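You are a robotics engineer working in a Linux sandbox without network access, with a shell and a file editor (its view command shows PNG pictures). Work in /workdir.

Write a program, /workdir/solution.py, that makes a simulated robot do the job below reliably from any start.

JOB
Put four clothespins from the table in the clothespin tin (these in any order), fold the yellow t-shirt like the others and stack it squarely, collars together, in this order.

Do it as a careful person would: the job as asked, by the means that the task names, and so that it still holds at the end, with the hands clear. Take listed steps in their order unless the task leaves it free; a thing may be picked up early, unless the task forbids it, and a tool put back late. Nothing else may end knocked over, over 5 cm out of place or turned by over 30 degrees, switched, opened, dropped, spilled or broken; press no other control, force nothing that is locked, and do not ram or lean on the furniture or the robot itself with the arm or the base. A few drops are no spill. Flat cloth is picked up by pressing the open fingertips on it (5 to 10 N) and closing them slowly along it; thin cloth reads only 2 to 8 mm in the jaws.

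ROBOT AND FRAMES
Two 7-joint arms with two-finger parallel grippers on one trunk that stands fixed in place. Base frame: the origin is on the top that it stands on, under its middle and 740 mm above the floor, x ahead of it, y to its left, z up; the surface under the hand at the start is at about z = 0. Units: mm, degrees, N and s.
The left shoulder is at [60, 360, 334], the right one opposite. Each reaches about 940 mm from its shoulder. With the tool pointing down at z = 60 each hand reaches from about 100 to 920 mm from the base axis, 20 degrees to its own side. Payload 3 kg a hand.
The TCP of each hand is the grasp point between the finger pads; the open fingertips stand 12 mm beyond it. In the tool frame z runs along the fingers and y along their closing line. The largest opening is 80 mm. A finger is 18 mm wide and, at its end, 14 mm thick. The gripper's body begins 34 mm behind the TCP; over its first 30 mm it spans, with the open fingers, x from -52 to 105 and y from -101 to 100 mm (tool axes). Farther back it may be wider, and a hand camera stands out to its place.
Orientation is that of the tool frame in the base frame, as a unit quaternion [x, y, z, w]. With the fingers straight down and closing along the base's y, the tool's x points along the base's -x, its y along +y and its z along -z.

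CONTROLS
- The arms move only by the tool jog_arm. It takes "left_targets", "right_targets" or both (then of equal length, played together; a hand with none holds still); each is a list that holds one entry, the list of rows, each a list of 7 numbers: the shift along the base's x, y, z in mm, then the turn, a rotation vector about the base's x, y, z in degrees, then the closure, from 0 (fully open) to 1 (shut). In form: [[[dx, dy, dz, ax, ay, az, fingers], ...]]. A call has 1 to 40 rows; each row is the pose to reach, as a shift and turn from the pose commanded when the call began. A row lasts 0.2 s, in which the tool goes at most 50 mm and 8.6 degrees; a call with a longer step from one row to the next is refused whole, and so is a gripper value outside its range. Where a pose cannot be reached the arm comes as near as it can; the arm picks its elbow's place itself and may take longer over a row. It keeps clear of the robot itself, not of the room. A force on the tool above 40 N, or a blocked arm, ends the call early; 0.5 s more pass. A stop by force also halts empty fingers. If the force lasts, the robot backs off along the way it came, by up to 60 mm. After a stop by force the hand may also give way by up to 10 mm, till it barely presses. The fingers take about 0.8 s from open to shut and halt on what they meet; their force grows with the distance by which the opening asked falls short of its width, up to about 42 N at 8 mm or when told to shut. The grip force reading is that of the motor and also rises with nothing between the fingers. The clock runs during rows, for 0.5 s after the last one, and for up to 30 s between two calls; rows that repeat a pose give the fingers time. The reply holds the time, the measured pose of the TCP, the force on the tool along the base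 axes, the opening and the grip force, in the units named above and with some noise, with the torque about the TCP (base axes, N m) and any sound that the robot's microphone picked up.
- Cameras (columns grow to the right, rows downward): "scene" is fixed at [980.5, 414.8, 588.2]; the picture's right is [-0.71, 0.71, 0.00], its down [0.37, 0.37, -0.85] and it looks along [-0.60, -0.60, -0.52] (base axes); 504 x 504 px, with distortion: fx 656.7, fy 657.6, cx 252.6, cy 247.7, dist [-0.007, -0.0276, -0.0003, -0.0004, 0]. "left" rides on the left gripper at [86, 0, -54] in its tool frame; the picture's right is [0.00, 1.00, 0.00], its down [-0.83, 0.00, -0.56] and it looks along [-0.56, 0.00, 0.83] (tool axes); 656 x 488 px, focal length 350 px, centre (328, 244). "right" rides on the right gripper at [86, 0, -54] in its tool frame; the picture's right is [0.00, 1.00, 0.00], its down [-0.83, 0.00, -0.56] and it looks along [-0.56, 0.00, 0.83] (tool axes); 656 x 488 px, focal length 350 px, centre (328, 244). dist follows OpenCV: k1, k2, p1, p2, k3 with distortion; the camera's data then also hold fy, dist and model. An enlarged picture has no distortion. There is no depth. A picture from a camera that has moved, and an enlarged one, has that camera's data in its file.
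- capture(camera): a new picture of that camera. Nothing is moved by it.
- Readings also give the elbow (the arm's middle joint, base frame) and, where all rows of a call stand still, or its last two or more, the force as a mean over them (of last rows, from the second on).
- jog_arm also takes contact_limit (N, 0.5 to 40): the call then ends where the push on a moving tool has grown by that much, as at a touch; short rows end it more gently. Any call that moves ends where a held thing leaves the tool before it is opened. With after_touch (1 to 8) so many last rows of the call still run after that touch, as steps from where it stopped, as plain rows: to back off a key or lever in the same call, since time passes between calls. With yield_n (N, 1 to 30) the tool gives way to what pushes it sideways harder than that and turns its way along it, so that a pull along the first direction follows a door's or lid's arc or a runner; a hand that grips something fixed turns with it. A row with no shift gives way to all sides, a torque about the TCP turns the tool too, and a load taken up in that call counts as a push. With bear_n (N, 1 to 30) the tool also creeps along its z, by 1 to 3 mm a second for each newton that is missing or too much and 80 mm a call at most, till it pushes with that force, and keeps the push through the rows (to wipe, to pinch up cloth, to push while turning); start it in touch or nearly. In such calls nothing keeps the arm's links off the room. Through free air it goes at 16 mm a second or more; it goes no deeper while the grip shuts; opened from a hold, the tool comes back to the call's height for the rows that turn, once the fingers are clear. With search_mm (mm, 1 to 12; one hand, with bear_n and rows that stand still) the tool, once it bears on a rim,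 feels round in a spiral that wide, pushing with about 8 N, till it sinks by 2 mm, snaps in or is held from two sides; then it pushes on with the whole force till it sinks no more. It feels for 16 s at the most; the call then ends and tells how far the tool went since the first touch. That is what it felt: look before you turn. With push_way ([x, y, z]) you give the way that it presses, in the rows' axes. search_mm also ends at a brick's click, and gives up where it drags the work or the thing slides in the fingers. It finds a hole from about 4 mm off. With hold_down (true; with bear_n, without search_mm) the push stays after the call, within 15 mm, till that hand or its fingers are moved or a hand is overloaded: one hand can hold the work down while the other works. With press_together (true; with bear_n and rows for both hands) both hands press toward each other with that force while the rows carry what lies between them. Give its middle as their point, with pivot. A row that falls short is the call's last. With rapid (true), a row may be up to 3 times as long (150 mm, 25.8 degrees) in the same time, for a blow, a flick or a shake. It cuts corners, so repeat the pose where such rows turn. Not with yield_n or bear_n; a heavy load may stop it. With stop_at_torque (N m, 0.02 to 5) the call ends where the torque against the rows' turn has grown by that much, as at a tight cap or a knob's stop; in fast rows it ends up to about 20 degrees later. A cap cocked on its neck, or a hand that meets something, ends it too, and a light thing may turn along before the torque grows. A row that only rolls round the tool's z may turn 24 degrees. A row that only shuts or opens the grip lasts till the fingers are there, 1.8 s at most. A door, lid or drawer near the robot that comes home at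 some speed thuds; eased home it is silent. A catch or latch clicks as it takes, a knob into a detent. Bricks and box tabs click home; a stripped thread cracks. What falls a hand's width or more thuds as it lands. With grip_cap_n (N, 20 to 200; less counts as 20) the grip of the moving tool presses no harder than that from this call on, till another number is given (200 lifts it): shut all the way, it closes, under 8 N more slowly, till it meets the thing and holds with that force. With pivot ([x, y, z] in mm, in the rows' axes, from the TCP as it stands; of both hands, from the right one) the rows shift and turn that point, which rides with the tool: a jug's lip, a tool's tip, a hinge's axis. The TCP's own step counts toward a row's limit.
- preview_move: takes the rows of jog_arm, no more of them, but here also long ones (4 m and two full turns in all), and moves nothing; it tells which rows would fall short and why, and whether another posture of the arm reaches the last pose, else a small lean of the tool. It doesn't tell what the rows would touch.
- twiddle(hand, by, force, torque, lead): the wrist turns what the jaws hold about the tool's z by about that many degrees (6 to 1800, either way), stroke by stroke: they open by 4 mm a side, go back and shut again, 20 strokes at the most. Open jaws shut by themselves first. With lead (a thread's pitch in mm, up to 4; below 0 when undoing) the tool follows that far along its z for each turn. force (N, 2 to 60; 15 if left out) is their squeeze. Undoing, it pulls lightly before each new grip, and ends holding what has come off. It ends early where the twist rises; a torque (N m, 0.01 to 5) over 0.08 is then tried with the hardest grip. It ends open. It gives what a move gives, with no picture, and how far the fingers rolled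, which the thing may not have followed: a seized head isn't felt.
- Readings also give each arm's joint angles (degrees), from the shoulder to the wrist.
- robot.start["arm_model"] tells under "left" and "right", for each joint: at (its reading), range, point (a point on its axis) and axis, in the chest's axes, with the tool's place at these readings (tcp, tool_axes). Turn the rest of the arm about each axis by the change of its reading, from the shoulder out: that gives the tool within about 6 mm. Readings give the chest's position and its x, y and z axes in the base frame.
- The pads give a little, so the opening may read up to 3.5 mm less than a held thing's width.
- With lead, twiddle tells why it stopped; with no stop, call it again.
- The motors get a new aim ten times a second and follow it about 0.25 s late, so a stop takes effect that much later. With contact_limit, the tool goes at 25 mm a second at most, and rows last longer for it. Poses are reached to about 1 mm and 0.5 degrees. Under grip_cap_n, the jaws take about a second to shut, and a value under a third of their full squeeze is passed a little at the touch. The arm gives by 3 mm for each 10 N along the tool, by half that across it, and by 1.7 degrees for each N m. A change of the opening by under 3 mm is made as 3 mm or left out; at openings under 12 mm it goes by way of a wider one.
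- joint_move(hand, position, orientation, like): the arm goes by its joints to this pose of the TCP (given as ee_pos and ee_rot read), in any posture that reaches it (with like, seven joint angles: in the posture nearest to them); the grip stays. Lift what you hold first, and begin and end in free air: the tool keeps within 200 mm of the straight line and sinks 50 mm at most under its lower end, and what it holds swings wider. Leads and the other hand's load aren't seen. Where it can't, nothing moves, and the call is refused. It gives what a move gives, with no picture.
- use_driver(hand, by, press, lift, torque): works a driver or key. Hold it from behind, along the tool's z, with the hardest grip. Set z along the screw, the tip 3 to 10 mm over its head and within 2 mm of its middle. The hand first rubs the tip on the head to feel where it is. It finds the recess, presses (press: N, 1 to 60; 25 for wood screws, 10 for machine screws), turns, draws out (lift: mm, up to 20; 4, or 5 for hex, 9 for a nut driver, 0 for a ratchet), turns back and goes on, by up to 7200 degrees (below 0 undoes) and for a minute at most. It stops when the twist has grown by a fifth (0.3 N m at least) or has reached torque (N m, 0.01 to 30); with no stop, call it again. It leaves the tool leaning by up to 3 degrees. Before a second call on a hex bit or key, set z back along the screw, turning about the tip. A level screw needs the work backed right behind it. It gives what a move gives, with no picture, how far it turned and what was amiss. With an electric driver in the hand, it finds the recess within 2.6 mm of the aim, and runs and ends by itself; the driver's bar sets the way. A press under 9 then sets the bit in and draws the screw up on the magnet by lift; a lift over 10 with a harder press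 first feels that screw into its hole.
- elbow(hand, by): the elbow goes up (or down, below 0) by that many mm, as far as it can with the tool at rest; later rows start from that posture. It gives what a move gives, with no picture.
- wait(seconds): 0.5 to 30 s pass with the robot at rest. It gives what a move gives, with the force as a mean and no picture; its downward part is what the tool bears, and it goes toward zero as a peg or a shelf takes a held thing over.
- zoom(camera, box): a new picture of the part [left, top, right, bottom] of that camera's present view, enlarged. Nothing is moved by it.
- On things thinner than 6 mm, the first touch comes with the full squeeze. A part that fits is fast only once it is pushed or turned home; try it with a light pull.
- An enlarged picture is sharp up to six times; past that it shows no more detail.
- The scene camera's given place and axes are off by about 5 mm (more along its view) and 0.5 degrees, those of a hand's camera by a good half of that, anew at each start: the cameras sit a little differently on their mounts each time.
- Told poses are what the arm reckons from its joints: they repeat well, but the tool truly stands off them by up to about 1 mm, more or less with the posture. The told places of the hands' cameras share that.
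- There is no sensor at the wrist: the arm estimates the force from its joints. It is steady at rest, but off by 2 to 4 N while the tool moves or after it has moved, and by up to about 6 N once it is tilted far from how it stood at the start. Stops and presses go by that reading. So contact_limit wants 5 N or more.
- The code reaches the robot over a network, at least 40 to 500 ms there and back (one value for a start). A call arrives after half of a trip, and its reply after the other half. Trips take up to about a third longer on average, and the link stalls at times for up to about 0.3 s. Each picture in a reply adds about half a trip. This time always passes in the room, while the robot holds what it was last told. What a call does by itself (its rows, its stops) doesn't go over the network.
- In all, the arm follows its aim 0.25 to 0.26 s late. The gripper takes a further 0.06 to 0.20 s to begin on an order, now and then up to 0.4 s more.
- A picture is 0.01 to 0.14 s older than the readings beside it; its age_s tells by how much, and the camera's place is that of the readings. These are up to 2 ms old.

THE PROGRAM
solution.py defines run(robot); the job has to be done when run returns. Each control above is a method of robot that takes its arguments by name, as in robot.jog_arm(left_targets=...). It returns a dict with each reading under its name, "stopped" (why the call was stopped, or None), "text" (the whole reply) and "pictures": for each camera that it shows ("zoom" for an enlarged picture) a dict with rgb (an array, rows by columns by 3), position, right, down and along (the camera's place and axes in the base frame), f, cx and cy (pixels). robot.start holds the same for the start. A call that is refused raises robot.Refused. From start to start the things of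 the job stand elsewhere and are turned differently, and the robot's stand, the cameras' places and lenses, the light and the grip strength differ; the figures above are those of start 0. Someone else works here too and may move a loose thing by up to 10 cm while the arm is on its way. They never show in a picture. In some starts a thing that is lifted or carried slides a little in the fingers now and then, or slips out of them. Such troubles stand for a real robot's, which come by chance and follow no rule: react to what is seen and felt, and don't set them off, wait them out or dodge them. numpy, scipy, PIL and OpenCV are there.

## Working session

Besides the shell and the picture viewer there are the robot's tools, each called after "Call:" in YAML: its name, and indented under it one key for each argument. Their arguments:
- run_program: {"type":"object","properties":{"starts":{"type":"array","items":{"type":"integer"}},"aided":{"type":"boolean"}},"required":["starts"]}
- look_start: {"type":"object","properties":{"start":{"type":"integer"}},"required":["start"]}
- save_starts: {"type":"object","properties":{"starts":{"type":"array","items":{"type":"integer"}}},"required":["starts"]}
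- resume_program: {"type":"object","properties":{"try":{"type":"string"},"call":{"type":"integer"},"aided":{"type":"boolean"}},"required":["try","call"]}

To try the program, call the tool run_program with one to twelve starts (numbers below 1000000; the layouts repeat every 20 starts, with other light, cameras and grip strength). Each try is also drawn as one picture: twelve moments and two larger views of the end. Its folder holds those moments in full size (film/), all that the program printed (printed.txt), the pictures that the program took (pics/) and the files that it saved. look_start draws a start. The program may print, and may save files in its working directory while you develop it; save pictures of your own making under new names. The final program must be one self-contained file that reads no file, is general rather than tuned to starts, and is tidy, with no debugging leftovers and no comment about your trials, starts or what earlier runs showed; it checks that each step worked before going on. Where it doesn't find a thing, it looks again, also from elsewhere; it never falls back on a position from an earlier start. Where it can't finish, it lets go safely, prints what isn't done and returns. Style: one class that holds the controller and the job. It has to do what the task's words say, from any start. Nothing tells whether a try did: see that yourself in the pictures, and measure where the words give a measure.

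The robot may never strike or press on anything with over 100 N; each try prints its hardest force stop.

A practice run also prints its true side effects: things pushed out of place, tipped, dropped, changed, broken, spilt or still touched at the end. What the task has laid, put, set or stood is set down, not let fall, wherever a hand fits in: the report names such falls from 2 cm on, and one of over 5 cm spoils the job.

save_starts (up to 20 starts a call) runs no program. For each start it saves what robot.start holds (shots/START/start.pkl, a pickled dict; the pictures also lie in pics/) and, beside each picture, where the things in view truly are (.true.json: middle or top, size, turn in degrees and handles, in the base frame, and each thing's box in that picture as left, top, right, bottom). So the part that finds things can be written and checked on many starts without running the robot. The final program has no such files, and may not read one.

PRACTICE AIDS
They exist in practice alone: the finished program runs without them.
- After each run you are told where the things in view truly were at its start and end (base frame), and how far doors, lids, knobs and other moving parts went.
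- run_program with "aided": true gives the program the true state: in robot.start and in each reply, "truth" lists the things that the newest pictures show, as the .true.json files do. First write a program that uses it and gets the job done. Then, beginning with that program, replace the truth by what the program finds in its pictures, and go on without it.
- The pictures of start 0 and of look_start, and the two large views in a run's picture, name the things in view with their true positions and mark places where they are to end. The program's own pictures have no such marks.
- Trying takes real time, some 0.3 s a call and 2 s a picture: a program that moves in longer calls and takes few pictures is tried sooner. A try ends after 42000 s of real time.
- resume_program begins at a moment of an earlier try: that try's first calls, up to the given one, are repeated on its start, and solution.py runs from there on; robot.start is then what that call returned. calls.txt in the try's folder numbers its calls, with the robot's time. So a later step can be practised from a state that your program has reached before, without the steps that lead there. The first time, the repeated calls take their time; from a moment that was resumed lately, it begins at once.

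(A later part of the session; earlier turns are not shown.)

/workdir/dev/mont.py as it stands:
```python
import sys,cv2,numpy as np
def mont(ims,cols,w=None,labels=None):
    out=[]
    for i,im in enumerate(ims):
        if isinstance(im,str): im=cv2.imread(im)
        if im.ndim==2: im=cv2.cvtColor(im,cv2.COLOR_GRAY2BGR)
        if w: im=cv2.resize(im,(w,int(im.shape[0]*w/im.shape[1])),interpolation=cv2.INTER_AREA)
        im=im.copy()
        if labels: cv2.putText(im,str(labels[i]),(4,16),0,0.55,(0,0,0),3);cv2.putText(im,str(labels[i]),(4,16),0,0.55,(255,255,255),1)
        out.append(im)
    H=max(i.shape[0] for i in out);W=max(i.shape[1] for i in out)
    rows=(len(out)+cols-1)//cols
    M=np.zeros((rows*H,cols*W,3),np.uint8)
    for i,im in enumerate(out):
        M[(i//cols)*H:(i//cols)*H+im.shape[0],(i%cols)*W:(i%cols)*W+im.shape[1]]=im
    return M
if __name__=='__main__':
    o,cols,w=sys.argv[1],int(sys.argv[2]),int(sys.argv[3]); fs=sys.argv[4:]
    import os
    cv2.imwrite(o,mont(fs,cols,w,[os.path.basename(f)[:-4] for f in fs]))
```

Call:
resume_program:
  try: "008_start3"
  call: 94
  aided: true

```text
start 3: the program ran to its end; ended at 351 s after 61 calls; force stops 0; side effects: pin tin was pushed out of place; picture: runs/010_start3/film.png
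truly, at the start (base frame, mm): clothespin middle [641.0, -240.0, 8.0], turned -7.0 degrees; pin tin top [379.0, -204.0, 4.0], turned 67.0 degrees; clothespin middle [647.0, -148.0, 8.0], turned 12.0 degrees; clothespin middle [630.0, -196.0, 8.0], turned 6.0 degrees; clothespin middle [512.0, -199.0, 8.0], turned 108.0 degrees; yellow t-shirt middle [489.0, 167.0, 34.0], its own corners (two of the hem, then the upper outer ends) [[558.0, 167.0, 2.0], [501.0, 167.0, 1.0], [460.0, 261.0, 1.0], [548.0, 85.0, 5.0]], the middle of its top edge [398.0, 172.0, 2.0], 21% lying open; clothespin tin middle [379.0, -204.0, 25.0], turned 67.0 degrees
truly, at the end (base frame, mm): yellow t-shirt middle [459.0, 24.0, 11.0], its own corners (two of the hem, then the upper outer ends) [[266.0, -25.0, 22.0], [263.0, 67.0, 16.0], [565.0, 38.0, 8.0], [582.0, 22.0, 40.0]], the middle of its top edge [644.0, 36.0, 2.0], 36% lying open; clothespin tin middle [346.0, -349.0, 25.0], turned 0.0 degrees
.  18.  10.  67.   9. 116.  32.]  
#28 overview capture real2 
#29 overview capture real3 
PINCH ({'left': (array([616.,  93.]), np.float64(-89.87131715585645), -12), 'right': (array([616., -47.]), np.float64(90.12868284414355), -12)}, 10, 44)
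#30 pinch jog_arm real18 t=328.6 18r  L[616.  93.  30.] w42.8 F[-0. -2. -2.] j[ 12.  39.  13. 114.   8.  23. -76.] R[616. -47.  30.] w42.8 F[-1. -1. -0.] j[ 30.  41.  -1. 108.  24.  27. -82.]  
#31 pinch jog_arm real80 t=331.9 6r {'bear_n': 7} L[619.  90.  15.] w1.8 F[-1. -2.  6.] j[ 12.  42.  13. 113.   8.  22. -76.] R[618. -45.  14.] w0.0 F[-1. -3.  8.] j[ 29.  43.  -0. 107.  24.  26. -82.]  the right forearm leant on something, up to 17 N
#32 release capture real11 
#33 release capture real16 
#34 release jog_arm real54 t=335.6 3r  L[615.  89.  96.] w39.8 F[ 1. -2. -1.] j[ 11.  31.  14. 116.   8.  30. -74.] R[616. -44.  94.] w40.0 F[-1. -1. -2.] j[ 30.  33.  -1. 111.  22.  32. -80.]  the right forearm leant on something, up to 9 N
#35 pinch capture real11 
#36 pinch capture real7 
PINCH ({'left': (array([608.,  92.]), np.float64(-89.87131715585645), -12), 'right': (array([608., -48.]), np.float64(90.12868284414355), -12)}, 10, 44)
#37 pinch jog_arm real16 t=338.5 3r  L[609.  92.  30.] w43.8 F[ 0. -1. -2.] j[ 11.  39.  14. 115.   7.  22. -75.] R[608. -46.  30.] w44.0 F[-0. -3. -1.] j[ 28.  40.   1. 110.  24.  25. -82.]  
#38 pinch jog_arm real212 t=346.2 6r {'bear_n': 7} L[611.  88.  16.] w0.0 F[ 0. -0.  7.] j[ 11.  41.  14. 114.   6.  21. -75.] R[609. -43.  14.] w0.0 F[-4. -5.  7.] j[ 28.  43.   2. 109.  23.  24. -82.]  
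#39 release capture real10 
#40 release capture real15 
#41 release jog_arm real65 t=350.0 3r  L[609.  88.  97.] w40.0 F[-0. -1. -2.] j[ 10.  30.  15. 117.   7.  29. -73.] R[608. -43.  95.] w40.0 F[ 1. -2. -2.] j[ 29.  32.  -0. 112.  20.  32. -78.]  
#42 pinch capture real8 
#43 pinch capture real3 
Traceback (most recent call last):
  File "solution.py", line 922, in run
    packet = self.fold(cloth, frame)
  File "solution.py", line 826, in fold
    return self.packet(self.fold_down(cloth, frame), frame[1] + 180)
                       ~~~~~~~~~~~~~~^^^^^^^^^^^^^^
  File "solution.py", line 813, in fold_down
    self.take_end(cloth, frame[1] + 180, 140, (24, 32), 10, 44)
    ~~~~~~~~~~~~~^^^^^^^^^^^^^^^^^^^^^^^^^^^^^^^^^^^^^^^^^^^^^^
  File "solution.py", line 808, in take_end
    raise RuntimeError('the fingers missed the end of the shirt')
RuntimeError: the fingers missed the end of the shirt
```

```bash
cd /workdir; cut -c1-330 runs/010_start3/printed.txt; ls runs/010_start3/pics/*.png
```

```text
#1 withdraw jog_arm real7 t=243.0 9r  L[479. 380. 269.] w39.8 F[ 0. -2. -0.] j[ 12. -18. -15. 148.  -6.  50. -59.] R[ 480. -379.  270.] w40.0 F[-1. -2.  1.] j[-37. -20.  34. 147.  15.  52. -74.]  
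#2 withdraw joint_move real6 t=245.2 {'hand': 'right', 'position': [480.2, -379.2, 269.7], 'orientation': [-0.498, 0.867, 0.001, 0.0], 'like': [0, -17, 0, 143, 0, 52, -60]} R[ 481. -379.  270.] w40.0 F[ 0. -1. -1.] j[ -1. -17.  -2. 147.  -1.  50. -62.]  
PREVIEW 140 0 660 every row is in reach
PREVIEW 140 0 470 every row is in reach
PREVIEW 140 0 240 every row is in reach
PREVIEW 140 -12 660 every row is in reach
PREVIEW 140 -12 470 every row is in reach
PREVIEW 140 -12 240 every row is in reach
PREVIEW 125 0 660 every row is in reach
PREVIEW 125 0 470 every row is in reach
PREVIEW 125 0 240 every row is in reach
PREVIEW 125 -12 660 every row is in reach
PREVIEW 125 -12 470 every row is in reach
PREVIEW 125 -12 240 every row is in reach
PREVIEW 110 0 660 every row is in reach
PREVIEW 110 0 470 every row is in reach
PREVIEW 110 0 240 every row is in reach
PREVIEW 110 -12 660 every row is in reach
PREVIEW 110 -12 470 every row is in reach
PREVIEW 110 -12 240 every row is in reach
#3 overview jog_arm real6 t=255.6 9r  L[536.  70. 506.] w39.8 F[ 0. -2. -1.] j[ 23.  18.   5.  67.  10. 116.  31.]  
#4 overview capture real2 
#5 overview capture real3 
HEM (array([235.,  23.]), np.float64(1.0)) 1.0441432 (np.float64(-5.5198311167514476), np.float64(10.165827874177609), np.float64(8.185107863687108))
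PINCH ({'left': (array([563., 221.]), np.float64(-89.0), 0), 'right': (array([263., 169.]), np.float64(91.0), 0)},)
#6 pinch jog_arm real25 t=263.5 21r  L[563. 220.  19.] w33.7 F[-1. -2. -1.] j[ 18.  31.  -2. 130.   3.  19. -75.] R[262. 169.  20.] w34.2 F[ 0. -1. -1.] j[ 50.  37.  17. 120. -24.  26.  -5.]  
#7 pinch jog_arm real167 t=271.6 6r {'bear_n': 7} L[564. 221.  15.] w4.3 F[-3. -1.  6.] j[ 18.  32.  -2. 130.   3.  18. -75.] R[264. 171.  14.] w4.6 F[ 1. -2.  7.] j[ 50.  38.  17. 120. -24.  26.  -5.]  
#8 pinch capture real8 
#9 pinch capture real9 
#10 carry_over jog_arm real61 t=275.8 10r  L[566.  25.  23.] w4.3 F[-2. -1.  1.] j[ 34.  39.  -0. 112.   1.  29. -56.] R[264.  64.  23.] w4.5 F[-1. -2.  0.] j[ 44.  27.  16. 139. -27.  16.  -8.]  
#11 release capture real12 own [[258, -140, 2], [262, 67, 10], [568, 41, 9], [599, -184, 9]] neck [652.0, 37.0, 2.0] open 0.63 {'centre': [462.0, -10.0, 7.0], 'corners': [[599.0, -184.0, 9.0], [665.0, 83.0, 12.0], [242.0, 72.0, 5.0], [258.0, -140.0, 2.0]], 'top_z': 36.0}
#12 release capture real17 
#13 release jog_arm real143 t=283.5 3r  L[566.  25. 110.] w40.5 F[-1. -1. -0.] j[ 34.  28.  -0. 115.  -0.  37. -55.] R[264.  66. 109.] w40.5 F[-0. -1. -2.] j[ 35.  13.  28. 142. -13.  27. -17.]  
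#14 withdraw jog_arm real12 t=286.9 12r  L[480. 380. 270.] w40.5 F[ 0. -2.  0.] j[ 15. -18. -18. 147.  -7.  50. -58.] R[ 480. -381.  270.] w40.5 F[ 0.  1. -2.] j[  1. -17.  -4. 147.  -1.  50. -62.]  
#15 overview jog_arm real8 t=289.8 9r  L[537.  69. 506.] w40.5 F[-1. -1. -1.] j[ 25.  17.   2.  68.  11. 116.  30.]  
#16 overview capture real2 
#17 overview capture real4 
PINCH ({'right': (array([ 577., -172.]), np.float64(91.0), 0), 'left': (array([ 268., -131.]), np.float64(-89.0), 0)},)
#18 pinch jog_arm real36 t=296.9 21r  L[ 268. -131.   20.] w37.4 F[-1. -1.  0.] j[ 54.  32.  11. 128. -17.  21. -10.] R[ 578. -172.   20.] w35.6 F[ 0. -2. -2.] j[ 19.  33.   1. 125.  -1.  22. -70.]  
#19 pinch jog_arm real305 t=309.1 6r {'bear_n': 7} L[ 269. -132.   15.] w4.1 F[-2. -0.  7.] j[ 54.  33.  11. 127. -18.  21.  -9.] R[ 578. -171.   15.] w4.8 F[-3. -1.  6.] j[ 19.  34.   1. 124.  -1.  22. -70.]  
#20 pinch capture real14 
#21 pinch capture real13 
#22 carry_over jog_arm real67 t=313.5 11r  L[266. -10.  24.] w3.9 F[ 0. -1.  1.] j[ 47.  22.  10. 148. -20.  10. -14.] R[574.  40.  25.] w4.8 F[-3. -4.  3.] j[ 35.  44.   3. 102.  -5.  34. -50.]  
#23 release capture real11 own [[265, -20, 11], [263, 67, 17], [571, 38, 4], [582, 20, 18]] neck [650.0, 37.0, 2.0] open 0.36 {'centre': [462.0, 25.0, 10.0], 'corners': [[659.0, -29.0, 3.0], [661.0, 85.0, 10.0], [249.0, 68.0, 10.0], [255.0, -42.0, 5.0]], 'top_z': 35.0}
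#24 release capture real16 
#25 release jog_arm real43 t=316.6 3r  L[265. -11. 110.] w39.9 F[-0. -1. -1.] j[ 38.   6.  22. 152.  -6.  22. -24.] R[572.  39. 109.] w39.8 F[ 1. -2. -3.] j[ 35.  34.   3. 104.  -3.  42. -51.]  
#26 withdraw jog_arm real20 t=319.8 11r  L[480. 380. 270.] w39.9 F[-1. -1. -1.] j[  7. -17. -10. 147.  -4.  50. -60.] R[ 480. -380.  270.] w39.8 F[-1. -2. -2.] j[ 10. -18. -13. 147.  -5.  50. -59.]  
#27 overview jog_arm real7 t=322.7 9r  L[536.  70. 506.] w39.9 F[ 0. -2. -1.] j[ 19.  18.  10.  67.   9. 116.  32.]  
#28 overview capture real2 
#29 overview capture real3 
PINCH ({'left': (array([616.,  93.]), np.float64(-89.87131715585645), -12), 'right': (array([616., -47.]), np.float64(90.12868284414355), -12)}, 10, 44)
#30 pinch jog_arm real18 t=328.6 18r  L[616.  93.  30.] w42.8 F[-0. -2. -2.] j[ 12.  39.  13. 114.   8.  23. -76.] R[616. -47.  30.] w42.8 F[-1. -1. -0.] j[ 30.  41.  -1. 108.  24.  27. -82.]  
#31 pinch jog_arm real80 t=331.9 6r {'bear_n': 7} L[619.  90.  15.] w1.8 F[-1. -2.  6.] j[ 12.  42.  13. 113.   8.  22. -76.] R[618. -45.  14.] w0.0 F[-1. -3.  8.] j[ 29.  43.  -0. 107.  24.  26. -82.]  the right forearm leant on something, up to 17 N
#32 release capture real11 
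#33 release capture real16 
#34 release jog_arm real54 t=335.6 3r  L[615.  89.  96.] w39.8 F[ 1. -2. -1.] j[ 11.  31.  14. 116.   8.  30. -74.] R[616. -44.  94.] w40.0 F[-1. -1. -2.] j[ 30.  33.  -1. 111.  22.  32. -80.]  the right forearm leant on something, up to 9 N
#35 pinch capture real11 
#36 pinch capture real7 
PINCH ({'left': (array([608.,  92.]), np.float64(-89.87131715585645), -12), 'right': (array([608., -48.]), np.float64(90.12868284414355), -12)}, 10, 44)
#37 pinch jog_arm real16 t=338.5 3r  L[609.  92.  30.] w43.8 F[ 0. -1. -2.] j[ 11.  39.  14. 115.   7.  22. -75.] R[608. -46.  30.] w44.0 F[-0. -3. -1.] j[ 28.  40.   1. 110.  24.  25. -82.]  
#38 pinch jog_arm real212 t=346.2 6r {'bear_n': 7} L[611.  88.  16.] w0.0 F[ 0. -0.  7.] j[ 11.  41.  14. 114.   6.  21. -75.] R[609. -43.  14.] w0.0 F[-4. -5.  7.] j[ 28.  43.   2. 109.  23.  24. -82.]  
#39 release capture real10 
#40 release capture real15 
#41 release jog_arm real65 t=350.0 3r  L[609.  88.  97.] w40.0 F[-0. -1. -2.] j[ 10.  30.  15. 117.   7.  29. -73.] R[608. -43.  95.] w40.0 F[ 1. -2. -2.] j[ 29.  32.  -0. 112.  20.  32. -78.]  
#42 pinch capture real8 
#43 pinch capture real3 
Traceback (most recent call last):
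  File "solution.py", line 922, in run
    packet = self.fold(cloth, frame)
  File "solution.py", line 826, in fold
    return self.packet(self.fold_down(cloth, frame), frame[1] + 180)
                       ~~~~~~~~~~~~~~^^^^^^^^^^^^^^
  File "solution.py", line 813, in fold_down
    self.take_end(cloth, frame[1] + 180, 140, (24, 32), 10, 44)
    ~~~~~~~~~~~~~^^^^^^^^^^^^^^^^^^^^^^^^^^^^^^^^^^^^^^^^^^^^^^
  File "solution.py", line 808, in take_end
    raise RuntimeError('the fingers missed the end of the shirt')
RuntimeError: the fingers missed the end of the shirt
runs/010_start3/pics/147_left.png
runs/010_start3/pics/148_scene.png
runs/010_start3/pics/152_left.png
runs/010_start3/pics/153_right.png
runs/010_start3/pics/155_left.png
runs/010_start3/pics/156_scene.png
runs/010_start3/pics/160_left.png
runs/010_start3/pics/161_scene.png
runs/010_start3/pics/165_left.png
runs/010_start3/pics/166_right.png
runs/010_start3/pics/168_left.png
runs/010_start3/pics/169_scene.png
runs/010_start3/pics/173_left.png
runs/010_start3/pics/174_scene.png
runs/010_start3/pics/177_left.png
runs/010_start3/pics/178_scene.png
runs/010_start3/pics/180_left.png
runs/010_start3/pics/181_right.png
runs/010_start3/pics/184_left.png
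runs/010_start3/pics/185_scene.png
runs/010_start3/pics/187_left.png
runs/010_start3/pics/188_right.png
```

```bash
cd /workdir
cd runs/010_start3/pics; rm -f /tmp/a.png; python3 /workdir/dev/mont.py /tmp/a.png 4 480 147_left.png 152_left.png 155_left.png 160_left.png 166_right.png 169_scene.png 173_left.png 174_scene.png 177_left.png 178_scene.png 180_left.png 181_right.png 184_left.png 185_scene.png 187_left.png 188_right.png
```

```text
(no output)
```

View /tmp/a.png

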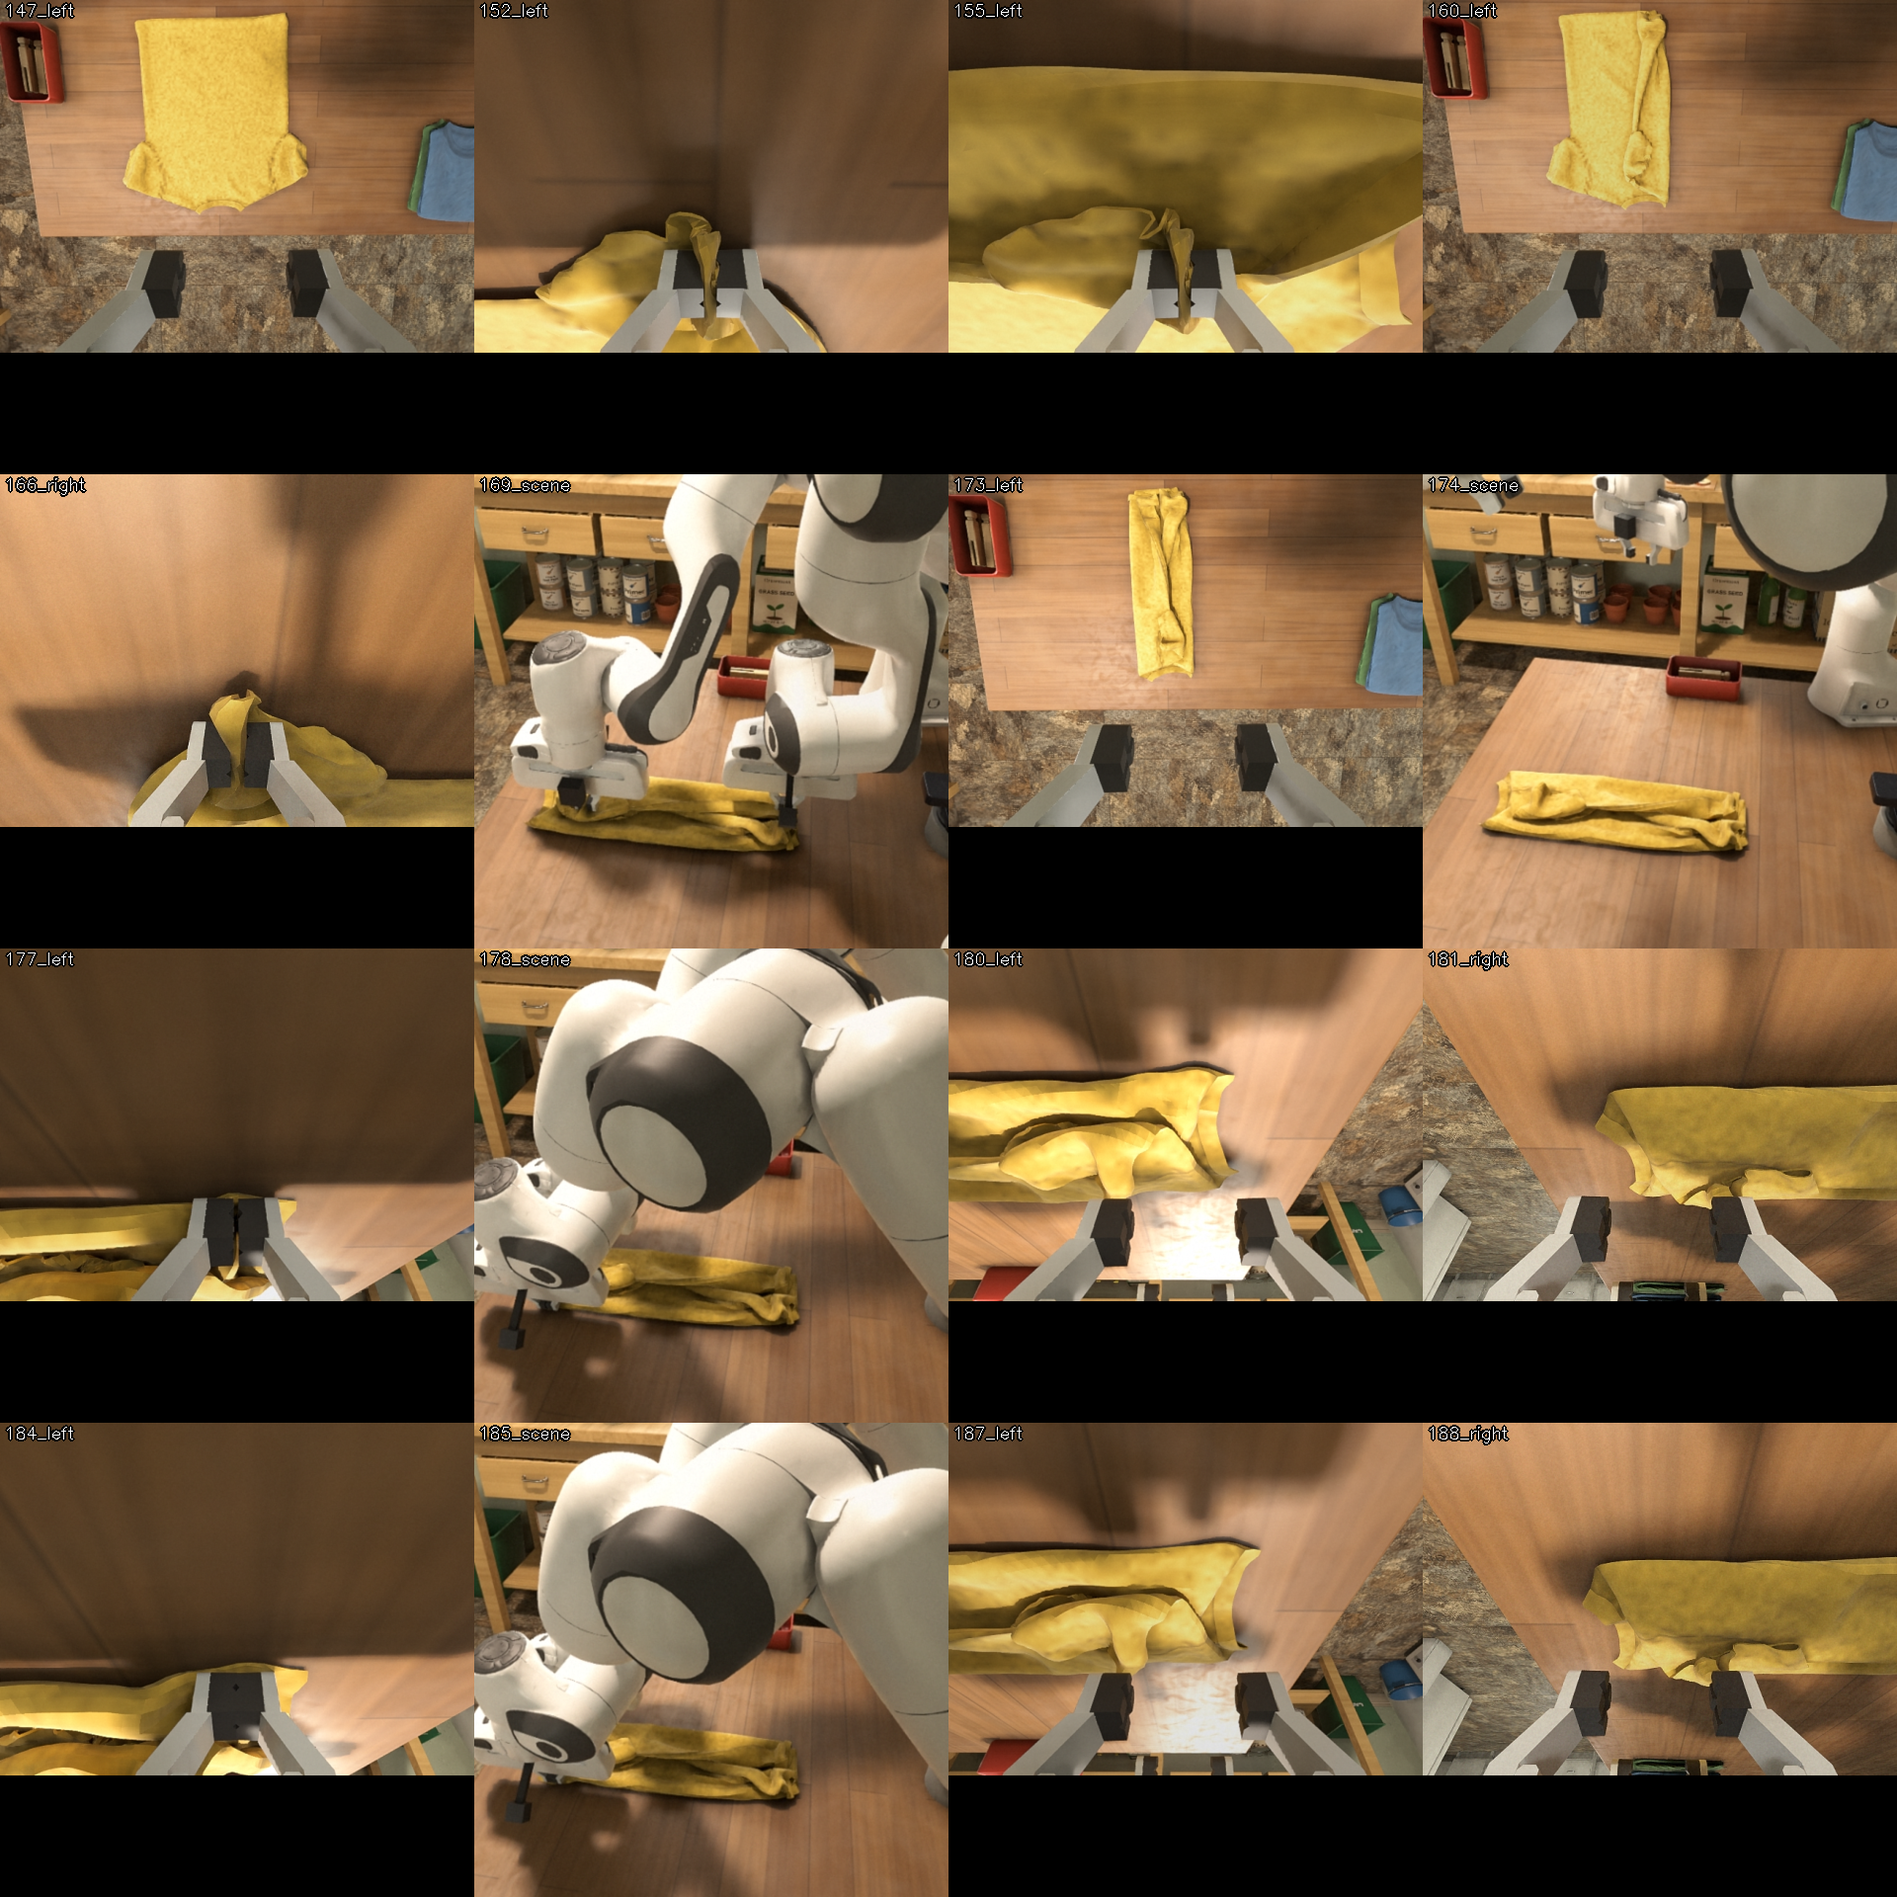

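```bash
cd /workdir; grep -n -A22 'def fold(self' runs/008_start3/solution.py | tail -40; grep -n -A12 'def carry_over' runs/008_start3/solution.py; grep -n -A22 'def pinch(' runs/008_start3/solution.py; sed -n '/^#106 /,/^#117 /p' runs/008_start3/printed.txt | cut -c1-300; grep -h -o 'the [a-z ]* leant on[^|]*' runs/*/printed.txt | sort | uniq -c; grep -n 'leant' runs/00*/printed.txt | cut -c1-330 | head -20
```

```text
607:    def fold(self, cloth):
608-        o, a, b, L = self.frame(cloth)
609-        length = L[:, 0].max(); print('frame', o, self.heading(a), 'length', length)
610-        W = 180
611-        for side in (1, -1):
612-            uh = (L[abs(L[:, 0] - 25) < 5, 1] * side).max() - 26
613-            vs = length - 85; us = min((L[abs(L[:, 0] - vs) < 5, 1] * side).max() - 28, 210)
614-            pts = sorted([(18, uh), (vs, us)], key=lambda p: -p[0] * a[0])
615-            pts = dict(zip(('left', 'right') if b[1] * side > 0 else ('right', 'left'), pts))
616-            print('side', side, pts)
617-            P = {h: o + a * v + b * side * u for h, (v, u) in pts.items()}
618-            far = list(pts)[0]; yaw = self.nearest(self.heading(a), 0)
619-            if not self.pinch({h: (P[h], yaw - 180 * SIDE[h] * (h == far)) for h in P}): print('MISSED')
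620-            self.carry_over({h: np.r_[o + a * v + b * side * (W - u), 28] for h, (v, u) in pts.items()}, 50)
621-            cloth, _ = self.see('side'); L = np.c_[(cloth - o) @ a, (cloth - o) @ b]
622-        sg = np.sign(b[1]); mid = np.median(L[L[:, 0] < 150, 1])
623-        for inset in (6, 24):
624-            vs = {s_: L[abs(L[:, 1] - mid - 70 * s_ * sg) < 6, 0].min() + inset for s_ in (1, -1)}
625-            if self.pinch_pair(*(o + a * vs[s_] + b * (mid + 76 * s_ * sg) for s_ in (1, -1)), 6, 44): break
626-            print('MISSED'); self.move(*self.release(*SIDE))
627-        self.carry_over({h: np.r_[o + a * (length - vs[s_] - 25) + b * (mid + 76 * s_ * sg), 40] for h, s_ in SIDE.items()}, 135)
628-        cloth, _ = self.see('half'); self.robot.zoom(camera='left', box=[170, 20, 490, 330])
629-        return self.heading(a)
514:    def carry_over(self, goals, rise):
515-        """Take held cloth along an arc to {hand: place} and let it go there."""
516-        starts = {hand: self.place(hand) for hand in goals}
517-        self.move(*({hand: dict(at=starts[hand] + (goal - starts[hand]) * (1 - np.cos(t)) / 2
518-                                + (0, 0, rise * np.sin(t))) for hand, goal in goals.items()}
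519-                    for t in np.linspace(0, np.pi, 9)[1:]), step=36)
520-        self.move(*self.release(*goals))
521-
522-    def run(self):
523-        raise NotImplementedError
524-
525-
526-def run(robot):
423:    def pinch(self, spots, height=0, opening=36):
424-        """Pinch up cloth at {hand: (place, yaw)}; tells whether every hand holds some."""
425-        self.move({hand: dict(at=(*at, height + 85), yaw=yaw, pitch=0, opening=opening)
426-                   for hand, (at, yaw) in spots.items()},
427-                  {hand: dict(at=(*at, height + TIP + 8)) for hand, (at, _) in spots.items()})
428-        gaps = [opening, *np.linspace(opening, 12, 5)[1:], 0]
429-        rows = [[0.2 * (i % 2), 0, 0, 0, 0, 0, 1 - gap / 80] for i, gap in enumerate(gaps)]
430-        self.jog({hand: rows for hand in spots}, bear_n=7)
431-        for hand in spots:
432-            self.aim[hand].update(at=self.place(hand), opening=0)
433-        return all(self.width(hand) > 0.3 for hand in spots)
434-
435-    def release(self, *hands):
436-        """The legs that open the fingers and lift them off the cloth."""
437-        return ({hand: dict(opening=40) for hand in hands},
438-                {hand: self.above(hand, self.aim[hand]['at'][2] + 85) for hand in hands})
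439-
440-    def let_go(self):
441-        """Set down whatever the hands hold, on the table, and lift them clear."""
442-        for hand in SIDE:
443-            self.aim[hand].update(at=self.place(hand), pitch=None)
444-        holding = [hand for hand in SIDE if self.aim[hand]['opening'] == 0 or self.width(hand) < 18]
445-        if holding:
#106 pinch jog_arm real28 t=278.2 21r  L[641. 168. 122.] w37.4 F[-0. -1. -1.] j[   0.   30.   20.  112.  -24.   43. -130.] R[355. 109. 103.] w36.7 F[-2. -1.  1.] j[-71. -35. 129. 124.  43.  41.  25.]  
#107 pinch jog_arm real23 t=280.5 4r  L[650. 178.  21.] w34.4 F[-0. -0. -1.] j[  -4.   43.   21.  109.  -27.   33. -146.] R[353. 156.  21.] w36.7 F[-1. -2. -1.] j[-78. -49. 139. 112.  52.  40.  29.]  
#108 pinch jog_arm real224 t=288.6 6r {'bear_n': 7} L[652. 177.  15.] w2.7 F[-1. -1.  7.] j[  -4.   44.   21.  108.  -27.   32. -146.] R[353. 156.  15.] w4.5 F[ 2. -4.  8.] j[-79. -50. 140. 111.  52.  39.  28.]  
#109 carry_over jog_arm real102 t=291.9 8r  L[648.  33.  24.] w2.7 F[-0. -1.  0.] j[   9.   50.   23.   95.  -27.   41. -136.] R[352.  60.  25.] w2.2 F[-0. -2. -2.] j[-77. -41. 138. 128.  56.  32.  18.]  
#110 carry_over jog_arm real59 t=293.9 3r  L[649.  32. 114.] w39.8 F[ 0. -1. -1.] j[   6.   41.   27.   97.  -24.   48. -137.] R[351.  59. 112.] w40.3 F[ 0. -1. -3.] j[-66. -30. 124. 133.  42.  38.  26.]  
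#111 overview jog_arm real34 t=299.0 21r  L[547.  67. 471.] w39.8 F[ 0. -1. -1.] j[ 16.  17.  14.  74.   7. 108.  16.] R[ 387. -351.  275.] w40.3 F[-0. -3.  0.] j[-18. -39.  21. 162.  16.  56. -65.]  
#112 overview jog_arm real6 t=300.4 2r  L[537.  71. 506.] w39.8 F[-1. -1. -1.] j[ 17.  18.  12.  68.   8. 116.  32.] R[ 390. -390.  290.] w40.3 F[ 1. -3. -0.] j[-20. -38.  15. 160.  11.  58. -74.]  
#113 overview capture real3 own [[325, -127, 2], [335, 66, 17], [641, 82, 36], [639, -201, 3]] neck [747.0, 19.0, -2.0] open 0.73 {'centre': [550.0, -2.0, 7.0], 'corners': [[749.0, 88.0, 8.0], [330.0, 118.0, 15.0], [325.0, -127.0, 2.0], [672.0, -187.0, 7.0]], 'top_z': 44.0}
== side: area 108k ink 0 x 312.0..734.0 y -208.0..120.0
side -1 {'right': (np.float64(315.97851472533426), np.float64(191.02344331408952)), 'left': (18, np.float64(121.79739469046189))}
#114 pinch jog_arm real29 t=306.1 17r  L[ 350. -104.   20.] w36.7 F[-1. -1.  0.] j[ 44.  34.  12. 125. -17.  23.  70.] R[ 647. -175.   20.] w34.3 F[ 1. -2. -0.] j[  -3.   43.   20.  109.  -26.   32. -145.]  
#115 pinch jog_arm real256 t=313.9 6r {'bear_n': 7} L[ 350. -105.   15.] w4.1 F[-1. -1.  7.] j[ 45.  35.  12. 124. -18.  22.  70.] R[ 649. -175.   15.] w4.3 F[ 0. -0.  6.] j[  -3.   44.   20.  109.  -26.   32. -145.]  
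#116 carry_over jog_arm real70 t=316.8 10r  L[351. -40.  25.] w4.1 F[ 0. -2.  0.] j[ 40.  28.  11. 136. -17.  18.  66.] R[649.  25.  25.] w4.3 F[-1. -2. -0.] j[  15.   55.   22.   86.  -26.   45. -132.]  
#117 carry_over jog_arm real243 t=323.2 3r  L[350. -40. 111.] w40.0 F[-1. -1. -1.] j[ 35.  15.  18. 139.  -9.  28.  60.] R[649.  25. 111.] w40.5 F[-2. -2. -1.] j[  12.   46.   26.   88.  -23.   51. -133.]  
      1 the right forearm leant on something, up to 17 N
      1 the right forearm leant on something, up to 9 N
```

```bash
cd /workdir/runs/010_start3/pics; rm -f /tmp/a.png; python3 - <<'E'
import cv2,numpy as np
a=[cv2.resize(cv2.imread(f)[0:310,160:440],None,fx=2.2,fy=2.2,interpolation=cv2.INTER_CUBIC) for f in ('147_left.png','160_left.png','173_left.png')]
b=[cv2.resize(cv2.imread(f)[270:430,20:400],(924,389),interpolation=cv2.INTER_CUBIC) for f in ('156_scene.png','161_scene.png')]
cv2.imwrite('/tmp/a.png',np.vstack([np.hstack(a),np.hstack(b)]))
E
```

```text
(no output)
```

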